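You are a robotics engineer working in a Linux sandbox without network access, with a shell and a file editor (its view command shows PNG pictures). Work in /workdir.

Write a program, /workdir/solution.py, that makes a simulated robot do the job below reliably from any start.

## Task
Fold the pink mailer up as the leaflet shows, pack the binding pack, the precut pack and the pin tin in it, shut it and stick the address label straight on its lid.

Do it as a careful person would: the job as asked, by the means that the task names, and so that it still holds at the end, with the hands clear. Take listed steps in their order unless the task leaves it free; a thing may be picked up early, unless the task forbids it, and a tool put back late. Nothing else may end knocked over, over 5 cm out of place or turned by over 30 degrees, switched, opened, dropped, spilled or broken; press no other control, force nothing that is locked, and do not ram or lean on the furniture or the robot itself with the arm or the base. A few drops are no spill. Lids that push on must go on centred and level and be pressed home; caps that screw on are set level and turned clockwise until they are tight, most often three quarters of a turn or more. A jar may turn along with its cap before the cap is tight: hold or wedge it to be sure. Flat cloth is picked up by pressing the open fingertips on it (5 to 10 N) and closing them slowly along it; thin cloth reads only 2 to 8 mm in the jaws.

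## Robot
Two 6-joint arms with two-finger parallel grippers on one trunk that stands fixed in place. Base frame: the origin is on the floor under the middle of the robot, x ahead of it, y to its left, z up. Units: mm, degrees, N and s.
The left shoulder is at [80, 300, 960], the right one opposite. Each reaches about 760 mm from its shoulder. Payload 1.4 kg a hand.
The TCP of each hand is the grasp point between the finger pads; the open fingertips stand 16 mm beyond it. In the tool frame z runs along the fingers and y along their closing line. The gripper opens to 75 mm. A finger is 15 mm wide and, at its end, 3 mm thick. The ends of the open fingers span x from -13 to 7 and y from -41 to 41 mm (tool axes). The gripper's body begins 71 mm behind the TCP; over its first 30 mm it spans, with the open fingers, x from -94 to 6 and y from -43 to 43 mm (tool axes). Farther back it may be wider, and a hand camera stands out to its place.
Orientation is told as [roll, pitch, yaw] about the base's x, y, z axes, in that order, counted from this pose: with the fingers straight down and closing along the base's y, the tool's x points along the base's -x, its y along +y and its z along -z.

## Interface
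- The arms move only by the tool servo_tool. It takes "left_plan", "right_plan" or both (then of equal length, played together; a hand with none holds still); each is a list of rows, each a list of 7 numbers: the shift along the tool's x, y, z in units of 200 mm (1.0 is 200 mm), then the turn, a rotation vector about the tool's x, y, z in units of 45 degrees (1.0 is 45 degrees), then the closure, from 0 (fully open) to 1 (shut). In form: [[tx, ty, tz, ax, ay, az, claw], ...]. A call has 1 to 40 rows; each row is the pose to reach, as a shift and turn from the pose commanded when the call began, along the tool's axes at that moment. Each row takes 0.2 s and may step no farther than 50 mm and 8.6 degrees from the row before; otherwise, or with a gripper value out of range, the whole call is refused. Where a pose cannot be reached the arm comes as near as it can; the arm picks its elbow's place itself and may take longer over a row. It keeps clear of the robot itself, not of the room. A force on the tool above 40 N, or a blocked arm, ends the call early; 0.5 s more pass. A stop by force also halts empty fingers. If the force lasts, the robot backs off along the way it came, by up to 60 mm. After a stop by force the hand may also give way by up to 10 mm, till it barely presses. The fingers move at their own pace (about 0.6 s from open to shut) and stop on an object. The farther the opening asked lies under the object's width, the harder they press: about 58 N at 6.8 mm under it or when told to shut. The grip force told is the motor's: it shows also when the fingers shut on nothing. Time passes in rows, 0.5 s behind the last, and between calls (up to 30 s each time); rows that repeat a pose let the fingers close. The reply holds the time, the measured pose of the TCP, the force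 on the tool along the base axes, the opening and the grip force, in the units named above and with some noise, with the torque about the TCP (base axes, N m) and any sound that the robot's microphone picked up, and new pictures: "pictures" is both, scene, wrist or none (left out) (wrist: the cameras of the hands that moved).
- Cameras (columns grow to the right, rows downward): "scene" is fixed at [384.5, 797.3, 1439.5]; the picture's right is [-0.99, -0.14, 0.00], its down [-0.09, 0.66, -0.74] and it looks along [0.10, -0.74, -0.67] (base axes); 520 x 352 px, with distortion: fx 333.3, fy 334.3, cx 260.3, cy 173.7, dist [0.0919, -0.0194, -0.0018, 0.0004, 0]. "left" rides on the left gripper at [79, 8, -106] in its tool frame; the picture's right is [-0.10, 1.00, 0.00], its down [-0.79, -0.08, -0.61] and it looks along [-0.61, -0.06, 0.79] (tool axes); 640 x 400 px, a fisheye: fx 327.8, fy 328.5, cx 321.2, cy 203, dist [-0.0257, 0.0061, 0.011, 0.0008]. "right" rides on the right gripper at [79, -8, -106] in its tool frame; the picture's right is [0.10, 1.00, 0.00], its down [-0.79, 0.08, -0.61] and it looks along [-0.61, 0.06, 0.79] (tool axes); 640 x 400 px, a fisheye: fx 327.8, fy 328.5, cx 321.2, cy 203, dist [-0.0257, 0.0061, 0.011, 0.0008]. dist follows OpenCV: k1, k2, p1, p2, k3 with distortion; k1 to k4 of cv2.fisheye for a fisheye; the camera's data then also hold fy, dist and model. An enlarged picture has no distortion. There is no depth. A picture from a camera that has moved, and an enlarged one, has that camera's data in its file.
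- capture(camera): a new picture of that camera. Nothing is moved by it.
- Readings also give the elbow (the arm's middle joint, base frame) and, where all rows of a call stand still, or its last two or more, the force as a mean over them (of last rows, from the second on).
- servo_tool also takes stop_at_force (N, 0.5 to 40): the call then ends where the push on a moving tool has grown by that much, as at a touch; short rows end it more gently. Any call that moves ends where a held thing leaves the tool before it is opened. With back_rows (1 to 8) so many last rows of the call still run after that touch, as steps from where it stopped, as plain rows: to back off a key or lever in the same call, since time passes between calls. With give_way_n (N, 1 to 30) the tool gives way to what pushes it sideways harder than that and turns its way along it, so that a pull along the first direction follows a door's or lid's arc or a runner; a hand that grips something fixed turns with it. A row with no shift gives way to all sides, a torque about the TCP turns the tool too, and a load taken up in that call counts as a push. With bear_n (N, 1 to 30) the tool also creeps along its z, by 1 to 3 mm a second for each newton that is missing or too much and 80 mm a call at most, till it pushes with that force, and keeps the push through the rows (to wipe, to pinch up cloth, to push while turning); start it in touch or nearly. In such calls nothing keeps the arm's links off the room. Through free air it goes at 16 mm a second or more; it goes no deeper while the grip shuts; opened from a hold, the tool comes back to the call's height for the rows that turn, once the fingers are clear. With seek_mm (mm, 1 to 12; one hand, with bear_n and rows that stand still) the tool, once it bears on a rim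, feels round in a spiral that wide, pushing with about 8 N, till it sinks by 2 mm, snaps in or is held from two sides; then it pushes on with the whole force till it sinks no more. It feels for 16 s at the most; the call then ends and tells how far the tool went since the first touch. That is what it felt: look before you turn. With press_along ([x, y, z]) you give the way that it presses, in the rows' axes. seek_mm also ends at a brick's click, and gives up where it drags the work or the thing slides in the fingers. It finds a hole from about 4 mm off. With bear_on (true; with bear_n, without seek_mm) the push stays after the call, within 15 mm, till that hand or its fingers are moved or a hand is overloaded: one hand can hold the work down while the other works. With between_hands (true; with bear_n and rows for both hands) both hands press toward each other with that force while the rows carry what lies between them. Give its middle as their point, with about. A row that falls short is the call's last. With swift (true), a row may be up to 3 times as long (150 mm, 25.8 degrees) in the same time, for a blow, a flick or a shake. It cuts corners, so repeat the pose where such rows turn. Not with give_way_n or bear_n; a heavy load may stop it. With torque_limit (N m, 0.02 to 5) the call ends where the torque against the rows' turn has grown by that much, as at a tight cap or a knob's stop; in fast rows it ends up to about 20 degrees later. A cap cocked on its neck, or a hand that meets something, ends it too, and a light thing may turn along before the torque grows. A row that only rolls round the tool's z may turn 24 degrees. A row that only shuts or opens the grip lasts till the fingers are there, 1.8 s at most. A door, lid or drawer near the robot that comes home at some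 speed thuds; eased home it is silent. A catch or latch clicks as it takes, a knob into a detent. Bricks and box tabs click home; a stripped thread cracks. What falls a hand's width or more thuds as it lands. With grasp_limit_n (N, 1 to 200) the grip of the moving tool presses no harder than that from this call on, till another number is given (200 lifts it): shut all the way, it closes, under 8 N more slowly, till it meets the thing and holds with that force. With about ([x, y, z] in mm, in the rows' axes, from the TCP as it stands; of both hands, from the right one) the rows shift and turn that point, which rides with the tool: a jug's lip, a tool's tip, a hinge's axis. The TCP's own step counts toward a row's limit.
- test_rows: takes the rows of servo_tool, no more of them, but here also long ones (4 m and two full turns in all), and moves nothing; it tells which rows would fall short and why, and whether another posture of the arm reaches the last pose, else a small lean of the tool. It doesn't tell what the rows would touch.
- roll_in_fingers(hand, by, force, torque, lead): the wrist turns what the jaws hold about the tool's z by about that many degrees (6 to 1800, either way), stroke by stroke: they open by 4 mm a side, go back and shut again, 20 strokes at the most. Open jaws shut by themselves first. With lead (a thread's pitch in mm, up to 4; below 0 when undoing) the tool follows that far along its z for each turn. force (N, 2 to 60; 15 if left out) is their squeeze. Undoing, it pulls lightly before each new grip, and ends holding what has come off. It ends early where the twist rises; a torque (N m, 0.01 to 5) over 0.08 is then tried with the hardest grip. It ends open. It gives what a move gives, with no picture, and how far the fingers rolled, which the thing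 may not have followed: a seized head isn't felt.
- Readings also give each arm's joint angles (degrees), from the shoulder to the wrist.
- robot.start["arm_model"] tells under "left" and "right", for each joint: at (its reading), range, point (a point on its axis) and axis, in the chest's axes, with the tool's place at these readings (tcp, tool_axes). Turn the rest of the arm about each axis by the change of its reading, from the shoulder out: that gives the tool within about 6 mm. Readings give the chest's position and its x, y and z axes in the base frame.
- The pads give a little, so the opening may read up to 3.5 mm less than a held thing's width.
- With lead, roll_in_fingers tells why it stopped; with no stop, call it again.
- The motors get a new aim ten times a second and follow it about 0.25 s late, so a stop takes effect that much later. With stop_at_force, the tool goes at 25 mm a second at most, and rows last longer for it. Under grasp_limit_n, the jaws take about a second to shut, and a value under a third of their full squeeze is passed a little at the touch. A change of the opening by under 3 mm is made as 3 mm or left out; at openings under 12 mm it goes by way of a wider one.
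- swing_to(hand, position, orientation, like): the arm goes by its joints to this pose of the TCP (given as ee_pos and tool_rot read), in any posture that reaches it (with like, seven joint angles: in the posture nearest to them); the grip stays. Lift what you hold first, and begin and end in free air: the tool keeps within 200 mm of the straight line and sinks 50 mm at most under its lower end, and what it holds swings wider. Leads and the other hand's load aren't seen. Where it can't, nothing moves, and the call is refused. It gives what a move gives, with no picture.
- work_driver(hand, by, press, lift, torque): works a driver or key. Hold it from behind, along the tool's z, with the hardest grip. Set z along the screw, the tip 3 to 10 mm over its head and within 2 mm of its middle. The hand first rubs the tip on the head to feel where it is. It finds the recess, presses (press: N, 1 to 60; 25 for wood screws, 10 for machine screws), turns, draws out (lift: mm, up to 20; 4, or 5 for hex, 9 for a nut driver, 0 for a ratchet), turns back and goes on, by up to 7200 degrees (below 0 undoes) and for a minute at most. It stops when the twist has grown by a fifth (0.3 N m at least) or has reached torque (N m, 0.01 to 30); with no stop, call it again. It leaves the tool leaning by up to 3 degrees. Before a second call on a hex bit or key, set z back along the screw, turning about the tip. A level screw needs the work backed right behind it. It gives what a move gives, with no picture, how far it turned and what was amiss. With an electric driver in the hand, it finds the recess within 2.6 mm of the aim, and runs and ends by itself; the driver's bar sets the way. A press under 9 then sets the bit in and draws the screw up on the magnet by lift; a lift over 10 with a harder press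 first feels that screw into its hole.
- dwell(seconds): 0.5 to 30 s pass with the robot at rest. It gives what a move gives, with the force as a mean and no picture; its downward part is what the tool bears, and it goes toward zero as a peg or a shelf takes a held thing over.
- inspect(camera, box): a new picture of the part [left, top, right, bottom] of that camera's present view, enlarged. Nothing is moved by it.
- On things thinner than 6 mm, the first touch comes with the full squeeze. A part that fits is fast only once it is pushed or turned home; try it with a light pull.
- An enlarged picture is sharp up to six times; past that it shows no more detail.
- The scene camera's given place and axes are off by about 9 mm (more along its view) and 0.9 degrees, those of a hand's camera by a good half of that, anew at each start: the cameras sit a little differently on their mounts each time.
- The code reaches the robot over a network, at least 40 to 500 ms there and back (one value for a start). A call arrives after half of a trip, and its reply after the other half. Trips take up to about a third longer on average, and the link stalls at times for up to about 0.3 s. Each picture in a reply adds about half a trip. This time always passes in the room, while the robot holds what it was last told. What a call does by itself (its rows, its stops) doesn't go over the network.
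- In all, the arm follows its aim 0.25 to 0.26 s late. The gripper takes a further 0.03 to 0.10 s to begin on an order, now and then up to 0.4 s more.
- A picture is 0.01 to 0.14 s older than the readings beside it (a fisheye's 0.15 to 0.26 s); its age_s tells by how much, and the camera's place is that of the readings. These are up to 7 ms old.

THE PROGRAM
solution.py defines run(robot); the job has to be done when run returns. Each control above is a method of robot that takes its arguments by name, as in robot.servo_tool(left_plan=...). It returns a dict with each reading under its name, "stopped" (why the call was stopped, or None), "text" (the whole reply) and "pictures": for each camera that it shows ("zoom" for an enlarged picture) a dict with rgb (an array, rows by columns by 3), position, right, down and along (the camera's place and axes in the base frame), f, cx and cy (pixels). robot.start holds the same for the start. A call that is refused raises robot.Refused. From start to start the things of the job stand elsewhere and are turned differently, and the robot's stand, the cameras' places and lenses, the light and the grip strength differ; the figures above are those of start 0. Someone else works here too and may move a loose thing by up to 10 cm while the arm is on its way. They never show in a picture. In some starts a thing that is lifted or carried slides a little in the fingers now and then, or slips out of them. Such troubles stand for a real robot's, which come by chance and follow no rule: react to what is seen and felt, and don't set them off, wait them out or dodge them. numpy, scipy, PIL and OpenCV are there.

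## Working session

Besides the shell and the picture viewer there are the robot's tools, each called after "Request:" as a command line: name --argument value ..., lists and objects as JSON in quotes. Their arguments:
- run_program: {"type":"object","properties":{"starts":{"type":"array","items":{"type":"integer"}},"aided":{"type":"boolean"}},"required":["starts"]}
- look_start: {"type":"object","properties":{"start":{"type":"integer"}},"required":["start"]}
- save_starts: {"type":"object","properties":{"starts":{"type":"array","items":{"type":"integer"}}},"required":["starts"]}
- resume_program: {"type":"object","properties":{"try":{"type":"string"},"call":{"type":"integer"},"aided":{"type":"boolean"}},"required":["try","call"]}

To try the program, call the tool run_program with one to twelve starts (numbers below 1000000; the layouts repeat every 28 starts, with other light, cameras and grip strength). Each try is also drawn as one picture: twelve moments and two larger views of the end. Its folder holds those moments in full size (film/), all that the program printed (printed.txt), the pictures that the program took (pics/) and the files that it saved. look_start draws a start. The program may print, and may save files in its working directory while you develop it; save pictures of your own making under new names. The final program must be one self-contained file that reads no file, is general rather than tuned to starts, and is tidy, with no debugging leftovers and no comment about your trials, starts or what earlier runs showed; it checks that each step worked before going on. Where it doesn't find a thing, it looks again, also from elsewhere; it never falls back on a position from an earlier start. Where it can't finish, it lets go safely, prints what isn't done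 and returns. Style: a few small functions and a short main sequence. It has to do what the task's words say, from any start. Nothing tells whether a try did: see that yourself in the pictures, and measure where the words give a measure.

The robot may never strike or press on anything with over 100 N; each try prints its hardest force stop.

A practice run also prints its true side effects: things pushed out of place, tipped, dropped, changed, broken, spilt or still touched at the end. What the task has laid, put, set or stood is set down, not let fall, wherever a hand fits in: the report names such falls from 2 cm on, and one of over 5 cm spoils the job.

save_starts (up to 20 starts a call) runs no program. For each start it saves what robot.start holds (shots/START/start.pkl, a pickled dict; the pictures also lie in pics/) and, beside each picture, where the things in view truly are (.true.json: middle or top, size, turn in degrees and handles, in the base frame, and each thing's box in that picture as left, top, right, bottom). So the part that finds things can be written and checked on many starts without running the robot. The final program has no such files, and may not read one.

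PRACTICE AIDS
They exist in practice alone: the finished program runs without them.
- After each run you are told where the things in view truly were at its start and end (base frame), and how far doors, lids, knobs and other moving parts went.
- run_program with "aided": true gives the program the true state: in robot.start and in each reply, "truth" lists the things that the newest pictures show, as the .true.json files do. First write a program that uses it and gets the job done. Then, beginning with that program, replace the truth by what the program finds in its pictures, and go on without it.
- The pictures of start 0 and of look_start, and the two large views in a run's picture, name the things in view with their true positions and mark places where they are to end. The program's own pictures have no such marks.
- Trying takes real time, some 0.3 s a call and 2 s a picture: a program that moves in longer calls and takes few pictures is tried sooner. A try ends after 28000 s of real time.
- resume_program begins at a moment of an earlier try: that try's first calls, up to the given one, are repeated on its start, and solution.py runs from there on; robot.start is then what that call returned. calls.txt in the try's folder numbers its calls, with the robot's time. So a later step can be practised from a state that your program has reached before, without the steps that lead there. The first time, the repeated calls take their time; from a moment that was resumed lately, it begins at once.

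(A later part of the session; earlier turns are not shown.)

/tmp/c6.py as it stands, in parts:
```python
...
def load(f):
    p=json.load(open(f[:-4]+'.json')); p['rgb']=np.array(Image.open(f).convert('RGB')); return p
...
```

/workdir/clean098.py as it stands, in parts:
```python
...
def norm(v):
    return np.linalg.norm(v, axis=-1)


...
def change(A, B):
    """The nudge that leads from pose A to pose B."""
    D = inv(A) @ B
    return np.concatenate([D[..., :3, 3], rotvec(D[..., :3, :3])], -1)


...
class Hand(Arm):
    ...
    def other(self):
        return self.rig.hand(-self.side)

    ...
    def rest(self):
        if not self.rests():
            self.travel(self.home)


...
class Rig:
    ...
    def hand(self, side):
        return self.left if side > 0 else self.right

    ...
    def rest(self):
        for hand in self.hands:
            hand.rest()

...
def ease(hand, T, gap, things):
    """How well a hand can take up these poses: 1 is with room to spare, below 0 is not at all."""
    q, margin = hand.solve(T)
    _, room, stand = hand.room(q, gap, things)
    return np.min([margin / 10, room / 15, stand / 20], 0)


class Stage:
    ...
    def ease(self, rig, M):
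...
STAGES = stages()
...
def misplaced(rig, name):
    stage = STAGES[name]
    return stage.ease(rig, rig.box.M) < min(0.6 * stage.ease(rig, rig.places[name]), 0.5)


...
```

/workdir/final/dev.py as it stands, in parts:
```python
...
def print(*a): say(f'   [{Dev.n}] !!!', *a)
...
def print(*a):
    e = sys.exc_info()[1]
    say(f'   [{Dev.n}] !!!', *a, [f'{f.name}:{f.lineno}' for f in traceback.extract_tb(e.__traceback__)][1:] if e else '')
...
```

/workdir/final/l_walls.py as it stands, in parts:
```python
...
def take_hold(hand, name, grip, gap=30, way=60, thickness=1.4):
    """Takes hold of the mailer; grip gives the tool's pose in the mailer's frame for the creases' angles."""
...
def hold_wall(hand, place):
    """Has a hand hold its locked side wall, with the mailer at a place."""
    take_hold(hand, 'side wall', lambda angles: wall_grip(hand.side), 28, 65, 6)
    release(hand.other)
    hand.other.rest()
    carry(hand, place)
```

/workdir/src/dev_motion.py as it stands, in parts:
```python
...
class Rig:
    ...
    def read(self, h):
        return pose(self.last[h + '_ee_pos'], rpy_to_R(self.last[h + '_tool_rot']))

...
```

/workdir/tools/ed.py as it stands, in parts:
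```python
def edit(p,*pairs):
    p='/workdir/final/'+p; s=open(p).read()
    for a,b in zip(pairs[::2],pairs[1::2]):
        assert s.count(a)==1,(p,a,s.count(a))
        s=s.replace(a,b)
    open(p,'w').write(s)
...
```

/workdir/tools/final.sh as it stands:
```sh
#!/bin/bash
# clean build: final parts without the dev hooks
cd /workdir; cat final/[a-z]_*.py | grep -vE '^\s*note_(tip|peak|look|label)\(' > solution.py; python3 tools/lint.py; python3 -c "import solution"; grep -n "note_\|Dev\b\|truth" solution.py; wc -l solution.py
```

View /workdir/view/a.png

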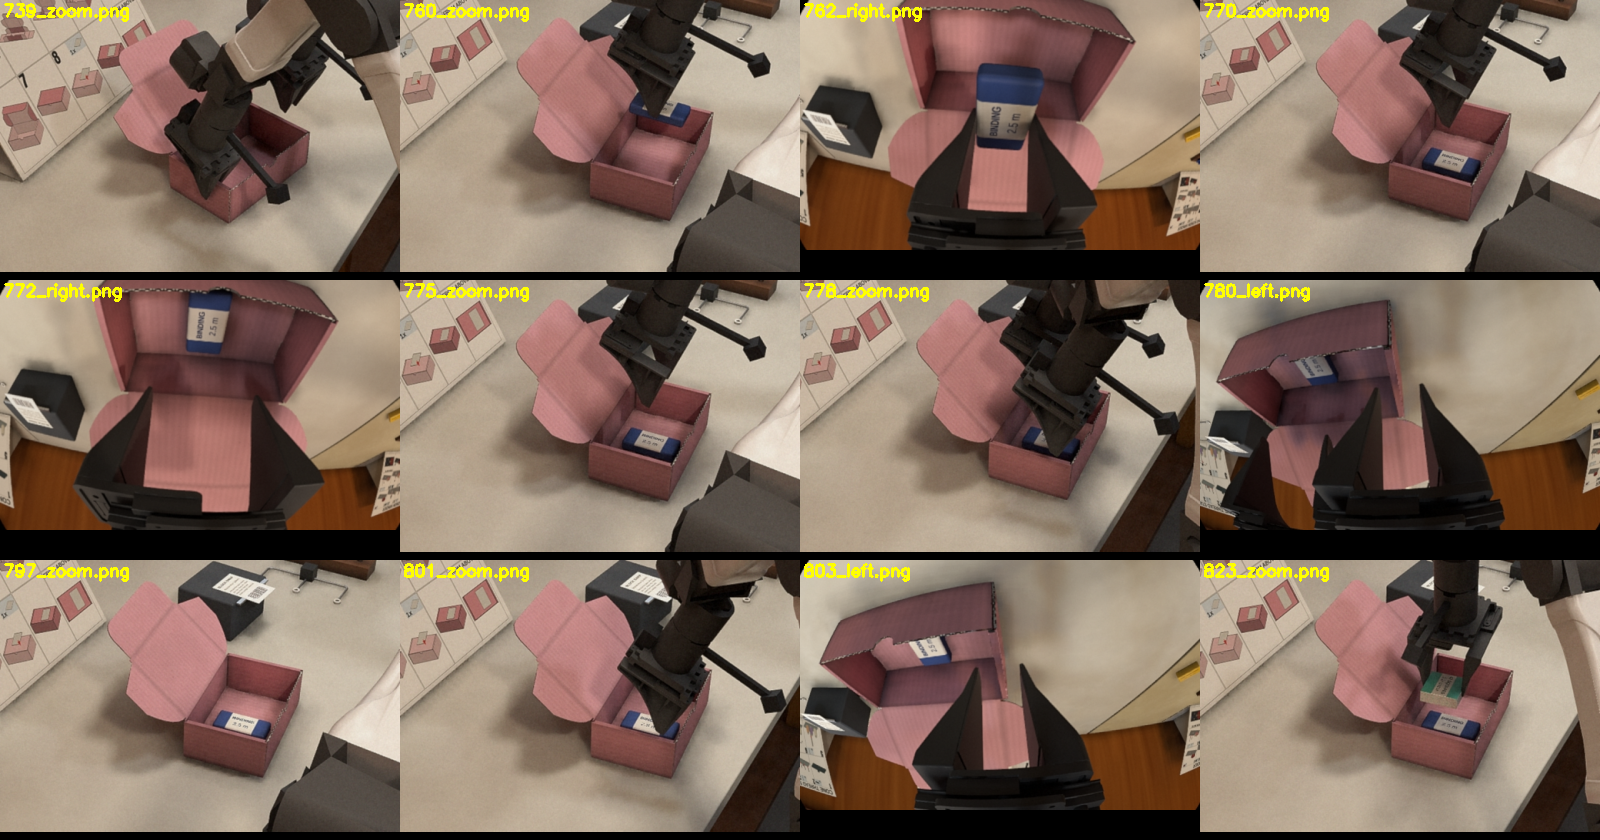

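```bash
cd /workdir && cat > solution.py <<'E'
def run(robot):
    print(robot.start['text'][:900])
    r = robot.inspect(camera='scene', box=[150, 20, 370, 220])
    for t in r.get('truth') or []:
        if t['name'] in ('pink mailer', 'binding pack'):
            print(t['name'], t['centre'], t['yaw'], t['tilt'])
    robot.capture(camera='left')
    robot.capture(camera='right')
E
```

```text
(no output)
```

Request:
resume_program --try "099_start182" --call 729 --aided true

```text
start 182: the program ran to its end; ended at 1494 s after 3 calls; force stops 1, the hardest at 46 N; side effects: swap box left roll is still touched; picture: runs/100_start182/film.png
truly, at the start (base frame, mm): pink mailer middle [495.0, 171.0, 741.0], turned -156.0 degrees; binding pack middle [401.0, -237.0, 748.0], turned 116.0 degrees; pink mailer inside top [496.0, 167.0, 742.0], turned -156.0 degrees; precut pack middle [354.0, 319.0, 748.0], turned -120.0 degrees; pin tin middle [478.0, 367.0, 748.0], turned -148.0 degrees; address label middle [523.0, -286.0, 815.0], turned -94.0 degrees; cone pin middle [410.0, -575.0, 784.0], turned -90.0 degrees; pink mailer right front ear middle [352.0, 205.0, 741.0], turned to -0.0 degrees (shut 90.0, open 0.0); cone pin middle [455.0, -575.0, 784.0], turned -90.0 degrees; thread guide middle [485.0, -478.0, 753.0], turned -180.0 degrees; pink mailer right outer wall middle [381.0, 121.0, 741.0], turned to -0.0 degrees (shut 90.0, open 0.0); pink mailer right wall top middle [350.0, 108.0, 741.0], turned to 0.0 degrees (shut 90.0, open 0.0); pink mailer front wall middle [459.0, 253.0, 741.0], turned to 0.0 degrees (shut 90.0, open 0.0); pink mailer right inner wall middle [320.0, 94.0, 741.0], turned to 0.0 degrees (shut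 90.0, open 0.0); cone pin middle [500.0, -575.0, 784.0], turned -90.0 degrees; square mast middle [550.0, -575.0, 834.0], turned -90.0 degrees
truly, at the end (base frame, mm): pink mailer middle [393.0, -28.0, 741.0], turned -85.0 degrees; binding pack middle [394.0, -33.0, 750.0], turned -175.0 degrees; pink mailer inside top [397.0, -27.0, 742.0], turned -85.0 degrees; precut pack middle [350.0, 493.0, 748.0], turned -152.0 degrees; pin tin middle [471.0, 488.0, 748.0], turned 149.0 degrees; address label middle [523.0, -286.0, 815.0], turned -94.0 degrees; pink mailer left wall top middle [385.0, 62.0, 803.0], turned to 88.3 degrees (shut 90.0, open 0.0); pink mailer left front ear middle [352.0, 60.0, 771.0], turned to 90.0 degrees (shut 90.0, open 0.0); pink mailer left inner wall middle [385.0, 60.0, 773.0], turned to 92.1 degrees (shut 90.0, open 0.0); pink mailer left outer wall middle [385.0, 65.0, 772.0], turned to 90.4 degrees (shut 90.0, open 0.0); pink mailer right wall top middle [401.0, -119.0, 803.0], turned to 88.0 degrees (shut 90.0, open 0.0); pink mailer front wall middle [334.0, -33.0, 772.0], turned to 89.2 degrees (shut 90.0, open 0.0); pink mailer lid middle [494.0, -19.0, 842.0], turned to -45.7 degrees (shut 90.0, open 0.0); pink mailer right inner wall middle [401.0, -116.0, 773.0], turned to 92.3 degrees (shut 90.0, open 0.0); pink mailer back wall middle [452.0, -23.0, 772.0], turned to 89.0 degrees (shut 90.0, open 0.0); pink mailer right outer wall middle [401.0, -121.0, 772.0], turned to 89.6 degrees (shut 90.0, open 0.0)
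truly, parts that move: pink mailer right front ear turns from 90 (shut) to 0 (open) degrees: -0 at the start, -1.5 to 146.4 on the way, 89.5 at the end; pink mailer right outer wall turns from 90 (shut) to 0 (open) degrees: -0 at the start, -0 to 90.4 on the way, 89.6 at the end; pink mailer right wall top turns from 90 (shut) to 0 (open) degrees: 0 at the start, 0 to 104.1 on the way, 88 at the end; pink mailer front wall turns from 90 (shut) to 0 (open) degrees: 0 at the start, 0 to 137.9 on the way, 89.2 at the end; pink mailer right inner wall turns from 90 (shut) to 0 (open) degrees: 0 at the start, -0.1 to 106.9 on the way, 92.3 at the end; pink mailer right back ear turns from 90 (shut) to 0 (open) degrees: 0 at the start, -81 to 143.5 on the way, 89.5 at the end; pink mailer back wall turns from 90 (shut) to 0 (open) degrees: -0 at the start, -0.7 to 115.3 on the way, 89 at the end; pink mailer right lid wing turns from 90 (shut) to 0 (open) degrees: 0 at the start, 0 to 1.2 on the way, 1.1 at the end
time_s: 1492.3
left_ee_pos: [359.1, 41.8, 821.4]
left_tool_rot: [-6.1, -29.0, 9.5]
left_wrist_force: [-10.6, 3.3, 20.0]
left_moment: [0.04, -0.29, -0.01]
left_finger_gap: 28.1
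left_grip_force: 1.3
left_joint angles: [44.1, 22.7, 0.0, 117.0, 17.1, 108.9, 48.1]
left_elbow: [148.0, 215.0, 1203.9]
right_ee_pos: [400.9, -62.3, 854.1]
right_tool_rot: [-2.9, -16.7, 3.5]
right_wrist_force: [4.3, -2.4, -4.7]
right_moment: [-0.47, 0.1, -0.14]
right_finger_gap: 75.1
right_grip_force: 0.1
right_joint angles: [36.3, 32.4, 0.0, 91.0, 44.0, 101.4, 31.9]
right_elbow: [190.0, -204.0, 1183.0]
left joints allow a turn about the tool's z of: [0.0, -70.0]
the left forearm leant on something, up to 7 N
chest position: [-0.1, 0.2, 960.0]
chest axes: [[1.0, 0.0, 0.0003], [0.0, 1.0, 0.0], [-0.0003, 0.0, 1.0]]
stops so far: 1, the hardest at 46 N
pink mailer [393.0, -28.0, 741.0] -85.0 0
binding pack [394.0, -33.0, 750.0] -175.0 0
```

```bash
cd /workdir && cp clean098.py solution.py; ls runs | tail -2; ls runs/100_start182/pics | tail
```

```text
099_start184
100_start182
788_zoom.json
788_zoom.png
789_left.json
789_left.png
790_right.json
790_right.png
```

View /workdir/runs/100_start182/pics/788_zoom.png

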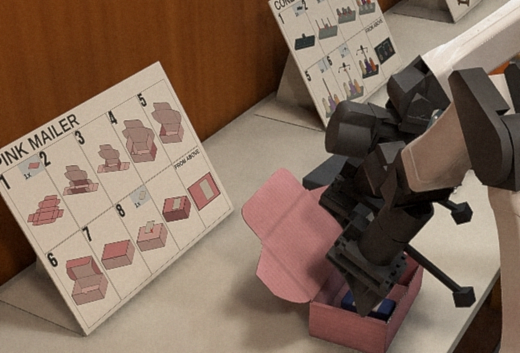

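```bash
cd /workdir && grep -c "leant" runs/07[0-9]_*/out.txt runs/08*/out.txt runs/094_*/out.txt 2>/dev/null | grep -v ':0'; grep -h "leant" runs/07[0-9]_*/out.txt runs/08*/out.txt runs/094_*/out.txt 2>/dev/null | head; python3 - <<'E'
import glob,os,re,pickle
for d in sorted(glob.glob('runs/09[589]_start*')):
    fs=sorted(glob.glob(d+'/pics/*.png'),key=lambda f:int(os.path.basename(f).split('_')[0]))
    s=''.join(os.path.basename(f).split('_')[1][0] for f in fs)
    hits=[os.path.basename(fs[m.end()-2]) for m in re.finditer('zrrzzl',s)]
    if hits: print(d,hits)
for d in sorted(glob.glob('runs/094_start*')+glob.glob('runs/07[27]_start*')):
    if os.path.exists(d+'/log.pkl'):
        log=pickle.load(open(d+'/log.pkl','rb'))[0]
        odd=[(n,k,str(v)[:60]) for n,t,kw,r,a in log for k,v in r.items() if k!='truth' and ('leant' in k or 'leant' in str(v))]
        if odd: print(d,odd[:4])
E
```

```text
runs/072_start0/out.txt:1
   [432] *** {'the right forearm leant on something, up to 4 N': ''}
runs/099_start182 ['778_zoom.png']
runs/072_start0 [(432, 'the right forearm leant on something, up to 4 N', '')]
```

```bash
cd /workdir && python3 - <<'E'
exec(open('tools/ed.py').read())
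edit('l_walls.py','''    take_hold(hand, 'side wall', lambda''','''    if not hand.other.hold:
        hand.other.rest()
    take_hold(hand, 'side wall', lambda''')
edit('m_lid.py','''    stage = STAGES[name]
    return stage.ease(rig, rig.box.M) < min(0.6 * stage.ease(rig, rig.places[name]), 0.5)
''','''    stage, M, place = STAGES[name], rig.box.M, rig.places[name]
    return norm(change(M, place)) > 10 and stage.ease(rig, M) < min(0.6 * stage.ease(rig, place), 0.5)
''')
E
tools/final.sh; cp solution.py clean101.py; cp -r final final_101; diff clean098.py solution.py; python3 -m pyflakes solution.py; python3 -c "import solution"
```

```text
longest line 132
2415 solution.py
1710a1711,1716
> def short_of(hand, T, way):
>     """A pose this far short of one in the mailer's frame, swung a little about the fingertips if the wrist needs that."""
>     options = about(apply(backed(T, way), TIP), UP, vec(0, 2, -2, 4, -4, 6, -6, 8, -8)) @ backed(T, way)
>     return options[np.minimum(hand.solve(hand.rig.box.M @ options)[1], 5).argmax()]
> 
> 
1717,1718c1723,1724
<     approach(hand, backed(grip(box.angles), way), gap)
<     hand.reach(backed(box.M @ grip(box.angles), way - 20), 3)
---
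>     approach(hand, short_of(hand, grip(box.angles), way), gap)
>     hand.reach(box.M @ short_of(hand, grip(box.angles), way - 20), 3)
2017a2024,2025
>     if not hand.other.hold:
>         hand.other.rest()
2027,2028c2035,2036
<     stage = STAGES[name]
<     return stage.ease(rig, rig.box.M) < min(0.6 * stage.ease(rig, rig.places[name]), 0.5)
---
>     stage, M, place = STAGES[name], rig.box.M, rig.places[name]
>     return norm(change(M, place)) > 10 and stage.ease(rig, M) < min(0.6 * stage.ease(rig, place), 0.5)
python3.13: No module named pyflakes
```

Request:
run_program --starts '[182,183,185,186,187,188,189,190,191,192,193,194]'

```text
start 182: the program ran to its end; ended at 2215 s after 1057 calls; force stops 1, the hardest at 49 N; side effects: none; picture: runs/101_start182/film.png
truly, at the start (base frame, mm): pink mailer middle [495.0, 171.0, 741.0], turned -156.0 degrees; binding pack middle [401.0, -237.0, 748.0], turned 116.0 degrees; pink mailer inside top [496.0, 167.0, 742.0], turned -156.0 degrees; precut pack middle [354.0, 319.0, 748.0], turned -120.0 degrees; pin tin middle [478.0, 367.0, 748.0], turned -148.0 degrees; address label middle [523.0, -286.0, 815.0], turned -94.0 degrees; cone pin middle [410.0, -575.0, 784.0], turned -90.0 degrees; pink mailer right front ear middle [352.0, 205.0, 741.0], turned to -0.0 degrees (shut 90.0, open 0.0); cone pin middle [455.0, -575.0, 784.0], turned -90.0 degrees; thread guide middle [485.0, -478.0, 753.0], turned -180.0 degrees; pink mailer right outer wall middle [381.0, 121.0, 741.0], turned to -0.0 degrees (shut 90.0, open 0.0); pink mailer right wall top middle [350.0, 108.0, 741.0], turned to 0.0 degrees (shut 90.0, open 0.0); pink mailer front wall middle [459.0, 253.0, 741.0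], turned to 0.0 degrees (shut 90.0, open 0.0); pink mailer right inner wall middle [320.0, 94.0, 741.0], turned to 0.0 degrees (shut 90.0, open 0.0); cone pin middle [500.0, -575.0, 784.0], turned -90.0 degrees; square mast middle [550.0, -575.0, 834.0], turned -90.0 degrees
truly, at the end (base frame, mm): address label middle [432.0, -71.0, 802.0], turned -81.0 degrees; cone pin middle [410.0, -575.0, 784.0], turned -90.0 degrees
truly, parts that move: pink mailer right front ear turns from 90 (shut) to 0 (open) degrees: -0 at the start, -1.3 to 147 on the way, 89.5 at the end; pink mailer right outer wall turns from 90 (shut) to 0 (open) degrees: -0 at the start, -0 to 90.4 on the way, 89.6 at the end; pink mailer right wall top turns from 90 (shut) to 0 (open) degrees: 0 at the start, 0 to 104.1 on the way, 88.1 at the end; pink mailer front wall turns from 90 (shut) to 0 (open) degrees: 0 at the start, 0 to 139 on the way, 89.4 at the end; pink mailer right inner wall turns from 90 (shut) to 0 (open) degrees: 0 at the start, -0.1 to 106.4 on the way, 91.2 at the end; pink mailer right back ear turns from 90 (shut) to 0 (open) degrees: 0 at the start, -81.3 to 141.8 on the way, 89.5 at the end; pink mailer back wall turns from 90 (shut) to 0 (open) degrees: -0 at the start, -0.9 to 167.3 on the way, 90.9 at the end; pink mailer right lid wing turns from 90 (shut) to 0 (open) degrees: 0 at the start, 0 to 150 on the way, 89.6 at the end
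the binding pack is not between the fingers
stopped in row 4 (left hand): the force on the tool passed its limit at 49 N (the readings are from after the stop); the commanded pose is now the measured one
The mailer is packed, shut and labelled.

start 183: the program ran to its end; ended at 2039 s after 981 calls; force stops 0; side effects: none; picture: runs/101_start183/film.png
truly, at the start (base frame, mm): pink mailer middle [451.0, -2.0, 741.0], turned -79.0 degrees; binding pack middle [588.0, -312.0, 748.0], turned -131.0 degrees; pink mailer inside top [455.0, -1.0, 742.0], turned -79.0 degrees; precut pack middle [455.0, 288.0, 748.0], turned -24.0 degrees; pin tin middle [690.0, 262.0, 748.0], turned 166.0 degrees; address label middle [687.0, -320.0, 815.0], turned -77.0 degrees; pink mailer left front ear middle [343.0, 97.0, 741.0], turned to -0.0 degrees (shut 90.0, open 0.0); pink mailer left outer wall middle [428.0, 120.0, 741.0], turned to -0.0 degrees (shut 90.0, open 0.0); pink mailer left wall top middle [422.0, 153.0, 741.0], turned to 0.0 degrees (shut 90.0, open 0.0); pink mailer left inner wall middle [416.0, 185.0, 741.0], turned to 0.0 degrees (shut 90.0, open 0.0); pink mailer front wall middle [363.0, -18.0, 741.0], turned to 0.0 degrees (shut 90.0, open 0.0); pink mailer left back ear middle [516.0, 129.0, 741.0], turned to 0.0 degrees (shut 90.0, open 0.0); pink mailer back wall middle [539.0, 14.0, 741.0], turned to -0.0 degrees (shut 90.0, open 0.0); pink mailer right front ear middle [386.0, -133.0, 741.0], turned to -0.0 degrees (shut 90.0, open 0.0); cone pin middle [510.0, -625.0, 784.0], turned -90.0 degrees; pink mailer right outer wall middle [473.0, -125.0, 741.0], turned to -0.0 degrees (shut 90.0, open 0.0)
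truly, at the end (base frame, mm): address label middle [440.0, -51.0, 802.0], turned -76.0 degrees
truly, parts that move: pink mailer left front ear turns from 90 (shut) to 0 (open) degrees: -0 at the start, -2.1 to 145.7 on the way, 90 at the end; pink mailer left outer wall turns from 90 (shut) to 0 (open) degrees: -0 at the start, -7.3 to 90.4 on the way, 89.6 at the end; pink mailer left wall top turns from 90 (shut) to 0 (open) degrees: 0 at the start, -10.8 to 103.7 on the way, 88.6 at the end; pink mailer left inner wall turns from 90 (shut) to 0 (open) degrees: 0 at the start, -11 to 108 on the way, 90.7 at the end; pink mailer front wall turns from 90 (shut) to 0 (open) degrees: 0 at the start, 0 to 138.3 on the way, 89.3 at the end; pink mailer left back ear turns from 90 (shut) to 0 (open) degrees: 0 at the start, -80.1 to 143.1 on the way, 89.5 at the end; pink mailer back wall turns from 90 (shut) to 0 (open) degrees: -0 at the start, -0.8 to 127.2 on the way, 91.1 at the end; pink mailer right front ear turns from 90 (shut) to 0 (open) degrees: -0 at the start, -1.5 to 145.8 on the way, 89.5 at the end
The mailer is packed, shut and labelled.

start 185: the program ran to its end; ended at 1830 s after 970 calls; force stops 0; side effects: none; picture: runs/101_start185/film.png
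truly, at the start (base frame, mm): pink mailer middle [456.0, 154.0, 741.0], turned -102.0 degrees; binding pack middle [488.0, -304.0, 748.0], turned 107.0 degrees; pink mailer inside top [460.0, 153.0, 742.0], turned -102.0 degrees; precut pack middle [680.0, 254.0, 750.0], turned -51.0 degrees; pin tin middle [621.0, 365.0, 748.0], turned 104.0 degrees; address label middle [702.0, -218.0, 815.0], turned -57.0 degrees; pink mailer left front ear middle [395.0, 287.0, 741.0], turned to -0.0 degrees (shut 90.0, open 0.0); pink mailer left inner wall middle [496.0, 340.0, 741.0], turned to 0.0 degrees (shut 90.0, open 0.0); pink mailer left wall top middle [489.0, 308.0, 741.0], turned to 0.0 degrees (shut 90.0, open 0.0); thread guide middle [585.0, -478.0, 753.0], turned -180.0 degrees; pink mailer left outer wall middle [482.0, 276.0, 741.0], turned to -0.0 degrees (shut 90.0, open 0.0); square mast middle [650.0, -575.0, 834.0], turned -90.0 degrees; pink mailer front wall middle [369.0, 173.0, 741.0], turned to 0.0 degrees (shut 90.0, open 0.0)
truly, at the end (base frame, mm): address label middle [452.0, -76.0, 802.0], turned -75.0 degrees
truly, parts that move: pink mailer left front ear turns from 90 (shut) to 0 (open) degrees: -0 at the start, -1.1 to 144.8 on the way, 90 at the end; pink mailer left inner wall turns from 90 (shut) to 0 (open) degrees: 0 at the start, -14.9 to 107.4 on the way, 91 at the end; pink mailer left wall top turns from 90 (shut) to 0 (open) degrees: 0 at the start, -14.4 to 103.6 on the way, 88.4 at the end; pink mailer left outer wall turns from 90 (shut) to 0 (open) degrees: -0 at the start, -9 to 90.4 on the way, 89.6 at the end; pink mailer front wall turns from 90 (shut) to 0 (open) degrees: 0 at the start, 0 to 133.5 on the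 way, 89.3 at the end; pink mailer right front ear turns from 90 (shut) to 0 (open) degrees: -0 at the start, -0.2 to 150 on the way, 89.5 at the end; pink mailer back wall turns from 90 (shut) to 0 (open) degrees: -0 at the start, -2.1 to 119.6 on the way, 91 at the end; pink mailer right outer wall turns from 90 (shut) to 0 (open) degrees: -0 at the start, -0 to 90.4 on the way, 89.6 at the end
The mailer is packed, shut and labelled.

start 186: the program ran to its end; ended at 1981 s after 1000 calls; force stops 0; side effects: none; picture: runs/101_start186/film.png
truly, at the start (base frame, mm): pink mailer middle [417.0, -24.0, 741.0], turned -108.0 degrees; binding pack middle [514.0, -300.0, 748.0], turned 110.0 degrees; pink mailer inside top [421.0, -25.0, 742.0], turned -108.0 degrees; precut pack middle [312.0, 255.0, 748.0], turned 119.0 degrees; pin tin middle [404.0, 249.0, 748.0], turned -178.0 degrees; address label middle [615.0, -317.0, 815.0], turned -85.0 degrees; pink mailer right front ear middle [298.0, -108.0, 741.0], turned to -0.0 degrees (shut 90.0, open 0.0); pink mailer right outer wall middle [380.0, -142.0, 741.0], turned to -0.0 degrees (shut 90.0, open 0.0); pink mailer right wall top middle [370.0, -174.0, 741.0], turned to 0.0 degrees (shut 90.0, open 0.0); pink mailer right inner wall middle [360.0, -205.0, 741.0], turned to 0.0 degrees (shut 90.0, open 0.0); pink mailer front wall middle [332.0, 3.0, 741.0], turned to 0.0 degrees (shut 90.0, open 0.0); pink mailer left front ear middle [369.0, 114.0, 741.0], turned to -0.0 degrees (shut 90.0, open 0.0); pink mailer right back ear middle [466.0, -161.0, 741.0], turned to 0.0 degrees (shut 90.0, open 0.0); pink mailer left outer wall middle [455.0, 95.0, 741.0], turned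 to -0.0 degrees (shut 90.0, open 0.0); pink mailer left wall top middle [465.0, 127.0, 741.0], turned to 0.0 degrees (shut 90.0, open 0.0); pink mailer back wall middle [503.0, -51.0, 741.0], turned to -0.0 degrees (shut 90.0, open 0.0)
truly, at the end (base frame, mm): pink mailer middle [416.0, -62.0, 741.0], turned -76.0 degrees; address label middle [417.0, -65.0, 802.0], turned -75.0 degrees; cone pin middle [410.0, -625.0, 784.0], turned -90.0 degrees
truly, parts that move: pink mailer right front ear turns from 90 (shut) to 0 (open) degrees: -0 at the start, -0.2 to 145.9 on the way, 89.5 at the end; pink mailer right outer wall turns from 90 (shut) to 0 (open) degrees: -0 at the start, -0 to 90.4 on the way, 89.6 at the end; pink mailer right wall top turns from 90 (shut) to 0 (open) degrees: 0 at the start, 0 to 104.1 on the way, 88 at the end; pink mailer right inner wall turns from 90 (shut) to 0 (open) degrees: 0 at the start, 0 to 108.2 on the way, 91.3 at the end; pink mailer front wall turns from 90 (shut) to 0 (open) degrees: 0 at the start, 0 to 136.1 on the way, 89.3 at the end; pink mailer left front ear turns from 90 (shut) to 0 (open) degrees: -0 at the start, -0.5 to 145.6 on the way, 89.5 at the end; pink mailer right back ear turns from 90 (shut) to 0 (open) degrees: 0 at the start, -80 to 145 on the way, 89.5 at the end; pink mailer left outer wall turns from 90 (shut) to 0 (open) degrees: -0 at the start, -7.6 to 90.4 on the way, 89.6 at the end
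the precut pack is not between the fingers
The mailer is packed, shut and labelled.

start 187: the program ran to its end; ended at 2187 s after 1001 calls; force stops 0; side effects: none; picture: runs/101_start187/film.png
truly, at the start (base frame, mm): pink mailer middle [411.0, 90.0, 741.0], turned -89.0 degrees; binding pack middle [485.0, -310.0, 748.0], turned 176.0 degrees; pink mailer inside top [415.0, 90.0, 742.0], turned -89.0 degrees; precut pack middle [427.0, 412.0, 748.0], turned -58.0 degrees; pin tin middle [625.0, 305.0, 748.0], turned 48.0 degrees; address label middle [595.0, -123.0, 815.0], turned -109.0 degrees; pink mailer right front ear middle [324.0, -28.0, 741.0], turned to -0.0 degrees (shut 90.0, open 0.0); pink mailer right wall top middle [413.0, -68.0, 741.0], turned to 0.0 degrees (shut 90.0, open 0.0); pink mailer right inner wall middle [413.0, -101.0, 741.0], turned to 0.0 degrees (shut 90.0, open 0.0); pink mailer right outer wall middle [412.0, -35.0, 741.0], turned to -0.0 degrees (shut 90.0, open 0.0); pink mailer front wall middle [321.0, 89.0, 741.0], turned to 0.0 degrees (shut 90.0, open 0.0); pink mailer left front ear middle [321.0, 205.0, 741.0], turned to -0.0 degrees (shut 90.0, open 0.0); pink mailer right back ear middle [500.0, -26.0, 741.0], turned to 0.0 degrees (shut 90.0, open 0.0); pink mailer left outer wall middle [409.0, 214.0, 741.0], turned to -0.0 degrees (shut 90.0, open 0.0); pink mailer left wall top middle [409.0, 248.0, 741.0], turned to 0.0 degrees (shut 90.0, open 0.0); pink mailer left inner wall middle [408.0, 280.0, 741.0], turned to 0.0 degrees (shut 90.0, open 0.0)
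truly, at the end (base frame, mm): address label middle [407.0, -57.0, 802.0], turned -79.0 degrees
truly, parts that move: pink mailer right front ear turns from 90 (shut) to 0 (open) degrees: -0 at the start, -1.4 to 147.5 on the way, 89.5 at the end; pink mailer right wall top turns from 90 (shut) to 0 (open) degrees: 0 at the start, 0 to 104.2 on the way, 87.5 at the end; pink mailer right inner wall turns from 90 (shut) to 0 (open) degrees: 0 at the start, 0 to 106.1 on the way, 91.8 at the end; pink mailer right outer wall turns from 90 (shut) to 0 (open) degrees: -0 at the start, -0 to 90.4 on the way, 89.6 at the end; pink mailer front wall turns from 90 (shut) to 0 (open) degrees: 0 at the start, 0 to 138.4 on the way, 89.3 at the end; pink mailer left front ear turns from 90 (shut) to 0 (open) degrees: -0 at the start, -2.2 to 148.4 on the way, 90.1 at the end; pink mailer right back ear turns from 90 (shut) to 0 (open) degrees: 0 at the start, -80.3 to 144.3 on the way, 89.5 at the end; pink mailer left outer wall turns from 90 (shut) to 0 (open) degrees: -0 at the start, -7.3 to 90.4 on the way, 89.6 at the end
The mailer is packed, shut and labelled.

start 188: the program ran to its end; ended at 1888 s after 936 calls; force stops 0; side effects: none; picture: runs/101_start188/film.png
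truly, at the start (base frame, mm): pink mailer middle [447.0, -48.0, 741.0], turned -58.0 degrees; binding pack middle [345.0, -317.0, 748.0], turned 28.0 degrees; pink mailer inside top [451.0, -46.0, 742.0], turned -58.0 degrees; precut pack middle [384.0, 217.0, 748.0], turned -15.0 degrees; pin tin middle [476.0, 208.0, 748.0], turned -159.0 degrees; address label middle [465.0, -429.0, 815.0], turned -64.0 degrees; pink mailer left front ear middle [311.0, 5.0, 741.0], turned to -0.0 degrees (shut 90.0, open 0.0); pink mailer left inner wall middle [347.0, 114.0, 741.0], turned to 0.0 degrees (shut 90.0, open 0.0); pink mailer left wall top middle [365.0, 86.0, 741.0], turned to 0.0 degrees (shut 90.0, open 0.0); pink mailer left outer wall middle [382.0, 57.0, 741.0], turned to -0.0 degrees (shut 90.0, open 0.0); pink mailer front wall middle [372.0, -95.0, 741.0], turned to 0.0 degrees (shut 90.0, open 0.0); pink mailer left back ear middle [461.0, 97.0, 741.0], turned to 0.0 degrees (shut 90.0, open 0.0); pink mailer right front ear middle [434.0, -194.0, 741.0], turned to -0.0 degrees (shut 90.0, open 0.0); pink mailer back wall middle [524.0, -1.0, 741.0], turned to -0.0 degrees (shut 90.0, open 0.0); pink mailer right outer wall middle [513.0, -154.0, 741.0], turned to -0.0 degrees (shut 90.0, open 0.0); pink mailer right wall top middle [530.0, -183.0, 741.0], turned to 0.0 degrees (shut 90.0, open 0.0)
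truly, at the end (base frame, mm): address label middle [444.0, -82.0, 802.0], turned -78.0 degrees; cone pin middle [410.0, -675.0, 784.0], turned -90.0 degrees
truly, parts that move: pink mailer left front ear turns from 90 (shut) to 0 (open) degrees: -0 at the start, -1.2 to 148.2 on the way, 89.5 at the end; pink mailer left inner wall turns from 90 (shut) to 0 (open) degrees: 0 at the start, -14.8 to 107.3 on the way, 90.8 at the end; pink mailer left wall top turns from 90 (shut) to 0 (open) degrees: 0 at the start, -14.3 to 103.5 on the way, 88.6 at the end; pink mailer left outer wall turns from 90 (shut) to 0 (open) degrees: -0 at the start, -8.3 to 90.4 on the way, 89.6 at the end; pink mailer front wall turns from 90 (shut) to 0 (open) degrees: 0 at the start, 0 to 137.7 on the way, 89.2 at the end; pink mailer left back ear turns from 90 (shut) to 0 (open) degrees: 0 at the start, -79.7 to 144.1 on the way, 89.5 at the end; pink mailer right front ear turns from 90 (shut) to 0 (open) degrees: -0 at the start, -1.2 to 147.2 on the way, 89.5 at the end; pink mailer back wall turns from 90 (shut) to 0 (open) degrees: -0 at the start, -1 to 134.8 on the way, 91.1 at the end
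The mailer is packed, shut and labelled.

start 189: the program ran to its end; ended at 1569 s after 725 calls; force stops 0; side effects: none; picture: runs/101_start189/film.png
truly, at the start (base frame, mm): pink mailer middle [380.0, 23.0, 741.0], turned -72.0 degrees; binding pack middle [491.0, -290.0, 748.0], turned 175.0 degrees; pink mailer inside top [384.0, 24.0, 742.0], turned -72.0 degrees; precut pack middle [364.0, 417.0, 748.0], turned -139.0 degrees; pin tin middle [412.0, 329.0, 748.0], turned 108.0 degrees; address label middle [601.0, -290.0, 815.0], turned -66.0 degrees; pink mailer left wall top middle [332.0, 173.0, 741.0], turned to 0.0 degrees (shut 90.0, open 0.0); pink mailer left inner wall middle [322.0, 205.0, 741.0], turned to 0.0 degrees (shut 90.0, open 0.0); pink mailer left outer wall middle [342.0, 142.0, 741.0], turned to -0.0 degrees (shut 90.0, open 0.0); pink mailer left back ear middle [428.0, 161.0, 741.0], turned to 0.0 degrees (shut 90.0, open 0.0); pink mailer left front ear middle [261.0, 107.0, 741.0], turned to -0.0 degrees (shut 90.0, open 0.0); pink mailer left lid wing middle [518.0, 181.0, 741.0], turned to 0.0 degrees (shut 90.0, open 0.0); pink mailer back wall middle [466.0, 51.0, 741.0], turned to -0.0 degrees (shut 90.0, open 0.0); cone pin middle [410.0, -575.0, 784.0], turned -90.0 degrees; pink mailer front wall middle [296.0, -4.0, 741.0], turned to 0.0 degrees (shut 90.0, open 0.0); cone pin middle [455.0, -575.0, 784.0], turned -90.0 degrees
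truly, at the end (base frame, mm): pink mailer middle [380.0, 23.0, 741.0], turned -72.0 degrees; binding pack middle [491.0, -290.0, 748.0], turned 175.0 degrees; pink mailer inside top [384.0, 24.0, 742.0], turned -72.0 degrees; precut pack middle [364.0, 417.0, 748.0], turned -139.0 degrees; pin tin middle [412.0, 329.0, 748.0], turned 108.0 degrees; address label middle [601.0, -290.0, 815.0], turned -66.0 degrees; cone pin middle [410.0, -575.0, 784.0], turned -90.0 degrees
truly, parts that move: pink mailer left wall top turns from 90 (shut) to 0 (open) degrees: 0 at the start, 0 to 0 on the way, 0 at the end; pink mailer left inner wall turns from 90 (shut) to 0 (open) degrees: 0 at the start, 0 to 0 on the way, 0 at the end; pink mailer left outer wall turns from 90 (shut) to 0 (open) degrees: -0 at the start, -0 to -0 on the way, -0 at the end; pink mailer left back ear turns from 90 (shut) to 0 (open) degrees: 0 at the start, 0 to 0 on the way, 0 at the end; pink mailer left front ear turns from 90 (shut) to 0 (open) degrees: -0 at the start, -0 to -0 on the way, -0 at the end; pink mailer left lid wing turns from 90 (shut) to 0 (open) degrees: 0 at the start, 0 to 0 on the way, 0 at the end; pink mailer back wall turns from 90 (shut) to 0 (open) degrees: -0 at the start, -0 to -0 on the way, -0 at the end; pink mailer front wall turns from 90 (shut) to 0 (open) degrees: 0 at the start, 0 to 0 on the way, 0 at the end
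the hands could not be calibrated on the blank
the hands could not be calibrated on the blank
the hands could not be calibrated on the blank
the hands could not be calibrated on the blank
the hands could not be calibrated on the blank
the hands could not be calibrated on the blank
Not done: find the mailer, find the packs, move the binding pack aside, move the precut pack aside, move the pin tin aside, raise the front wall, raise the back wall, build the left wall, build the right wall, pack the binding pack, pack the precut pack, pack the pin tin, fold the tuck, fold the right wing, make room for the left wing, fold the left wing, shut the lid, stick the label on, press the label down, check lid and label

start 190: the program ran to its end; ended at 1948 s after 964 calls; force stops 0; side effects: none; picture: runs/101_start190/film.png
truly, at the start (base frame, mm): pink mailer middle [410.0, 107.0, 741.0], turned -94.0 degrees; binding pack middle [388.0, -349.0, 748.0], turned -93.0 degrees; pink mailer inside top [414.0, 107.0, 742.0], turned -94.0 degrees; precut pack middle [647.0, 326.0, 748.0], turned -62.0 degrees; pin tin middle [411.0, 309.0, 750.0], turned -84.0 degrees; address label middle [641.0, -189.0, 815.0], turned -118.0 degrees; pink mailer right front ear middle [314.0, -3.0, 741.0], turned to -0.0 degrees (shut 90.0, open 0.0); pink mailer right inner wall middle [397.0, -83.0, 741.0], turned to 0.0 degrees (shut 90.0, open 0.0); pink mailer right wall top middle [399.0, -51.0, 741.0], turned to 0.0 degrees (shut 90.0, open 0.0); pink mailer right outer wall middle [401.0, -17.0, 741.0], turned to -0.0 degrees (shut 90.0, open 0.0); pink mailer front wall middle [321.0, 113.0, 741.0], turned to 0.0 degrees (shut 90.0, open 0.0); pink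 mailer right back ear middle [490.0, -16.0, 741.0], turned to 0.0 degrees (shut 90.0, open 0.0); pink mailer back wall middle [500.0, 100.0, 741.0], turned to -0.0 degrees (shut 90.0, open 0.0); pink mailer left inner wall middle [424.0, 297.0, 741.0], turned to -0.0 degrees (shut 90.0, open 0.0); pink mailer left front ear middle [331.0, 230.0, 741.0], turned to -0.0 degrees (shut 90.0, open 0.0); pink mailer right lid wing middle [582.0, -14.0, 741.0], turned to 0.0 degrees (shut 90.0, open 0.0)
truly, at the end (base frame, mm): address label middle [437.0, -62.0, 802.0], turned -75.0 degrees; cone pin middle [460.0, -575.0, 784.0], turned -90.0 degrees
truly, parts that move: pink mailer right front ear turns from 90 (shut) to 0 (open) degrees: -0 at the start, -1.3 to 147.9 on the way, 89.5 at the end; pink mailer right inner wall turns from 90 (shut) to 0 (open) degrees: 0 at the start, 0 to 105.7 on the way, 91.4 at the end; pink mailer right wall top turns from 90 (shut) to 0 (open) degrees: 0 at the start, 0 to 104.2 on the way, 88 at the end; pink mailer right outer wall turns from 90 (shut) to 0 (open) degrees: -0 at the start, -0.1 to 90.4 on the way, 89.6 at the end; pink mailer front wall turns from 90 (shut) to 0 (open) degrees: 0 at the start, 0 to 138.5 on the way, 89.3 at the end; pink mailer right back ear turns from 90 (shut) to 0 (open) degrees: 0 at the start, -79.5 to 143.5 on the way, 89.5 at the end; pink mailer back wall turns from 90 (shut) to 0 (open) degrees: -0 at the start, -1.3 to 142.2 on the way, 91.1 at the end; pink mailer left inner wall turns from 90 (shut) to 0 (open) degrees: -0 at the start, -12.2 to 105.8 on the way, 90.2 at the end
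The mailer is packed, shut and labelled.

start 191: the program ran to its end; ended at 2168 s after 980 calls; force stops 0; side effects: none; picture: runs/101_start191/film.png
truly, at the start (base frame, mm): pink mailer middle [380.0, -40.0, 741.0], turned -61.0 degrees; binding pack middle [382.0, -390.0, 748.0], turned -20.0 degrees; pink mailer inside top [384.0, -38.0, 742.0], turned -61.0 degrees; precut pack middle [306.0, 197.0, 750.0], turned 76.0 degrees; pin tin middle [533.0, 89.0, 750.0], turned -92.0 degrees; address label middle [494.0, -436.0, 815.0], turned -64.0 degrees; pink mailer right front ear middle [361.0, -185.0, 741.0], turned to -0.0 degrees (shut 90.0, open 0.0); pink mailer right outer wall middle [441.0, -149.0, 741.0], turned to -0.0 degrees (shut 90.0, open 0.0); pink mailer right wall top middle [458.0, -178.0, 741.0], turned to -0.0 degrees (shut 90.0, open 0.0); pink mailer front wall middle [303.0, -84.0, 741.0], turned to -0.0 degrees (shut 90.0, open 0.0); pink mailer right inner wall middle [474.0, -206.0, 741.0], turned to -0.0 degrees (shut 90.0, open 0.0); pink mailer left front ear middle [246.0, 18.0, 741.0], turned to -0.0 degrees (shut 90.0, open 0.0); pink mailer left wall top middle [303.0, 97.0, 741.0], turned to -0.0 degrees (shut 90.0, open 0.0); pink mailer left outer wall middle [319.0, 68.0, 741.0], turned to -0.0 degrees (shut 90.0, open 0.0); pink mailer left inner wall middle [287.0, 126.0, 741.0], turned to -0.0 degrees (shut 90.0, open 0.0); pink mailer left back ear middle [400.0, 105.0, 741.0], turned to 0.0 degrees (shut 90.0, open 0.0)
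truly, at the end (base frame, mm): address label middle [418.0, -53.0, 802.0], turned -77.0 degrees; cone pin middle [410.0, -725.0, 784.0], turned -90.0 degrees
truly, parts that move: pink mailer right front ear turns from 90 (shut) to 0 (open) degrees: -0 at the start, -1.4 to 148.1 on the way, 89.5 at the end; pink mailer right outer wall turns from 90 (shut) to 0 (open) degrees: -0 at the start, -0.1 to 90.4 on the way, 89.6 at the end; pink mailer right wall top turns from 90 (shut) to 0 (open) degrees: -0 at the start, -0 to 102.4 on the way, 87.5 at the end; pink mailer front wall turns from 90 (shut) to 0 (open) degrees: -0 at the start, -0 to 139 on the way, 89.2 at the end; pink mailer right inner wall turns from 90 (shut) to 0 (open) degrees: -0 at the start, -0 to 108 on the way, 91.8 at the end; pink mailer left front ear turns from 90 (shut) to 0 (open) degrees: -0 at the start, -3.1 to 149.1 on the way, 89.5 at the end; pink mailer left wall top turns from 90 (shut) to 0 (open) degrees: -0 at the start, -11.4 to 103.7 on the way, 88.9 at the end; pink mailer left outer wall turns from 90 (shut) to 0 (open) degrees: -0 at the start, -7.8 to 90.4 on the way, 89.6 at the end
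the precut pack is not between the fingers
The mailer is packed, shut and labelled.

start 192: the program ran to its end; ended at 1930 s after 965 calls; force stops 0; side effects: none; picture: runs/101_start192/film.png
truly, at the start (base frame, mm): pink mailer middle [418.0, -95.0, 741.0], turned -96.0 degrees; binding pack middle [470.0, -377.0, 748.0], turned 119.0 degrees; pink mailer inside top [422.0, -96.0, 742.0], turned -96.0 degrees; precut pack middle [350.0, 247.0, 748.0], turned -153.0 degrees; pin tin middle [545.0, 120.0, 748.0], turned 16.0 degrees; address label middle [575.0, -387.0, 815.0], turned -123.0 degrees; pink mailer left front ear middle [342.0, 30.0, 741.0], turned to -0.0 degrees (shut 90.0, open 0.0); cone pin middle [410.0, -675.0, 784.0], turned -90.0 degrees; cone pin middle [455.0, -675.0, 784.0], turned -90.0 degrees; pink mailer front wall middle [329.0, -87.0, 741.0], turned to 0.0 degrees (shut 90.0, open 0.0); pink mailer left outer wall middle [430.0, 29.0, 741.0], turned to -0.0 degrees (shut 90.0, open 0.0); pink mailer left wall top middle [433.0, 62.0, 741.0], turned to 0.0 degrees (shut 90.0, open 0.0); pink mailer left inner wall middle [436.0, 94.0, 741.0], turned to 0.0 degrees (shut 90.0, open 0.0); thread guide middle [485.0, -578.0, 753.0], turned -180.0 degrees; cone pin middle [500.0, -675.0, 784.0], turned -90.0 degrees; square mast middle [550.0, -675.0, 834.0], turned -90.0 degrees
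truly, at the end (base frame, mm): address label middle [428.0, -59.0, 802.0], turned -78.0 degrees; cone pin middle [410.0, -675.0, 784.0], turned -90.0 degrees
truly, parts that move: pink mailer left front ear turns from 90 (shut) to 0 (open) degrees: -0 at the start, -1.7 to 146.9 on the way, 90 at the end; pink mailer front wall turns from 90 (shut) to 0 (open) degrees: 0 at the start, 0 to 138.1 on the way, 89.3 at the end; pink mailer left outer wall turns from 90 (shut) to 0 (open) degrees: -0 at the start, -6.6 to 90.4 on the way, 89.6 at the end; pink mailer left wall top turns from 90 (shut) to 0 (open) degrees: 0 at the start, -9.9 to 103.5 on the way, 88.1 at the end; pink mailer left inner wall turns from 90 (shut) to 0 (open) degrees: 0 at the start, -10.3 to 108.6 on the way, 91.3 at the end; pink mailer right inner wall turns from 90 (shut) to 0 (open) degrees: 0 at the start, 0 to 104.2 on the way, 91.7 at the end; pink mailer right wall top turns from 90 (shut) to 0 (open) degrees: 0 at the start, -0.1 to 104.1 on the way, 87.6 at the end; pink mailer right front ear turns from 90 (shut) to 0 (open) degrees: -0 at the start, -1.5 to 148.9 on the way, 89.5 at the end
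The mailer is packed, shut and labelled.

start 193: the program ran to its end; ended at 2209 s after 991 calls; force stops 0; side effects: none; picture: runs/101_start193/film.png
truly, at the start (base frame, mm): pink mailer middle [512.0, 158.0, 741.0], turned 133.0 degrees; binding pack middle [526.0, -164.0, 748.0], turned -35.0 degrees; pink mailer inside top [509.0, 155.0, 742.0], turned 133.0 degrees; precut pack middle [539.0, 403.0, 748.0], turned -169.0 degrees; pin tin middle [719.0, 289.0, 748.0], turned 127.0 degrees; address label middle [703.0, -185.0, 815.0], turned -96.0 degrees; pink mailer right back ear middle [368.0, 184.0, 741.0], turned to 0.0 degrees (shut 90.0, open 0.0); pink mailer right wall top middle [405.0, 274.0, 741.0], turned to -0.0 degrees (shut 90.0, open 0.0); pink mailer right outer wall middle [427.0, 249.0, 741.0], turned to -0.0 degrees (shut 90.0, open 0.0); pink mailer right inner wall middle [382.0, 298.0, 741.0], turned to -0.0 degrees (shut 90.0, open 0.0); pink mailer right lid wing middle [306.0, 116.0, 741.0], turned to 0.0 degrees (shut 90.0, open 0.0); pink mailer right front ear middle [497.0, 303.0, 741.0], turned to -0.0 degrees (shut 90.0, open 0.0); pink mailer back wall middle [446.0, 97.0, 741.0], turned to -0.0 degrees (shut 90.0, open 0.0); cone pin middle [510.0, -525.0, 784.0], turned -90.0 degrees; pink mailer lid middle [381.0, 37.0, 741.0], turned to -0.0 degrees (shut 90.0, open 0.0); pink mailer front wall middle [577.0, 218.0, 741.0], turned to 0.0 degrees (shut 90.0, open 0.0)
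truly, at the end (base frame, mm): address label middle [443.0, -61.0, 802.0], turned -78.0 degrees
truly, parts that move: pink mailer right back ear turns from 90 (shut) to 0 (open) degrees: 0 at the start, -79.8 to 144.6 on the way, 89.5 at the end; pink mailer right wall top turns from 90 (shut) to 0 (open) degrees: -0 at the start, -0 to 104.2 on the way, 87.5 at the end; pink mailer right outer wall turns from 90 (shut) to 0 (open) degrees: -0 at the start, -0 to 90.4 on the way, 89.6 at the end; pink mailer right inner wall turns from 90 (shut) to 0 (open) degrees: -0 at the start, -0 to 108.3 on the way, 91.8 at the end; pink mailer right lid wing turns from 90 (shut) to 0 (open) degrees: 0 at the start, 0 to 152 on the way, 90.4 at the end; pink mailer right front ear turns from 90 (shut) to 0 (open) degrees: -0 at the start, -0.5 to 147 on the way, 89.5 at the end; pink mailer back wall turns from 90 (shut) to 0 (open) degrees: -0 at the start, -0.7 to 162.6 on the way, 90.9 at the end; pink mailer lid turns from 90 (shut) to 0 (open) degrees: -0 at the start, -85.9 to 91.1 on the way, 91.1 at the end
the left hand missed the lid
The mailer is packed, shut and labelled.

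start 194: the program ran to its end; ended at 1882 s after 973 calls; force stops 0; side effects: none; picture: runs/101_start194/film.png
truly, at the start (base frame, mm): pink mailer middle [325.0, 30.0, 741.0], turned -82.0 degrees; binding pack middle [300.0, -320.0, 748.0], turned -119.0 degrees; pink mailer inside top [329.0, 31.0, 742.0], turned -82.0 degrees; precut pack middle [403.0, 320.0, 748.0], turned -30.0 degrees; pin tin middle [500.0, 272.0, 748.0], turned 75.0 degrees; address label middle [511.0, -244.0, 815.0], turned -81.0 degrees; pink mailer right outer wall middle [343.0, -93.0, 741.0], turned to -0.0 degrees (shut 90.0, open 0.0); pink mailer right wall top middle [348.0, -126.0, 741.0], turned to 0.0 degrees (shut 90.0, open 0.0); pink mailer left back ear middle [395.0, 159.0, 741.0], turned to 0.0 degrees (shut 90.0, open 0.0); pink mailer left wall top middle [302.0, 186.0, 741.0], turned to 0.0 degrees (shut 90.0, open 0.0); pink mailer left outer wall middle [307.0, 153.0, 741.0], turned to -0.0 degrees (shut 90.0, open 0.0); pink mailer right front ear middle [255.0, -98.0, 741.0], turned to -0.0 degrees (shut 90.0, open 0.0); pink mailer left inner wall middle [298.0, 219.0, 741.0], turned to 0.0 degrees (shut 90.0, open 0.0); pink mailer right inner wall middle [353.0, -158.0, 741.0], turned to 0.0 degrees (shut 90.0, open 0.0); pink mailer right back ear middle [429.0, -73.0, 741.0], turned to 0.0 degrees (shut 90.0, open 0.0); pink mailer front wall middle [237.0, 17.0, 741.0], turned to 0.0 degrees (shut 90.0, open 0.0)
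truly, at the end (base frame, mm): address label middle [428.0, -54.0, 802.0], turned -76.0 degrees; cone pin middle [360.0, -525.0, 784.0], turned -90.0 degrees; cone pin middle [405.0, -525.0, 784.0], turned -90.0 degrees; cone pin middle [450.0, -525.0, 784.0], turned -90.0 degrees
truly, parts that move: pink mailer right outer wall turns from 90 (shut) to 0 (open) degrees: -0 at the start, -0 to 90.4 on the way, 89.6 at the end; pink mailer right wall top turns from 90 (shut) to 0 (open) degrees: 0 at the start, 0 to 104.2 on the way, 88.3 at the end; pink mailer left back ear turns from 90 (shut) to 0 (open) degrees: 0 at the start, -81.4 to 141.3 on the way, 90 at the end; pink mailer left wall top turns from 90 (shut) to 0 (open) degrees: 0 at the start, -14 to 103.1 on the way, 88.5 at the end; pink mailer left outer wall turns from 90 (shut) to 0 (open) degrees: -0 at the start, -8.1 to 90.4 on the way, 89.6 at the end; pink mailer right front ear turns from 90 (shut) to 0 (open) degrees: -0 at the start, -1.3 to 149 on the way, 89.5 at the end; pink mailer left inner wall turns from 90 (shut) to 0 (open) degrees: 0 at the start, -14.4 to 108 on the way, 90.8 at the end; pink mailer right inner wall turns from 90 (shut) to 0 (open) degrees: 0 at the start, 0 to 108 on the way, 91 at the end
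the pin tin is not between the fingers
The mailer is packed, shut and labelled.
```

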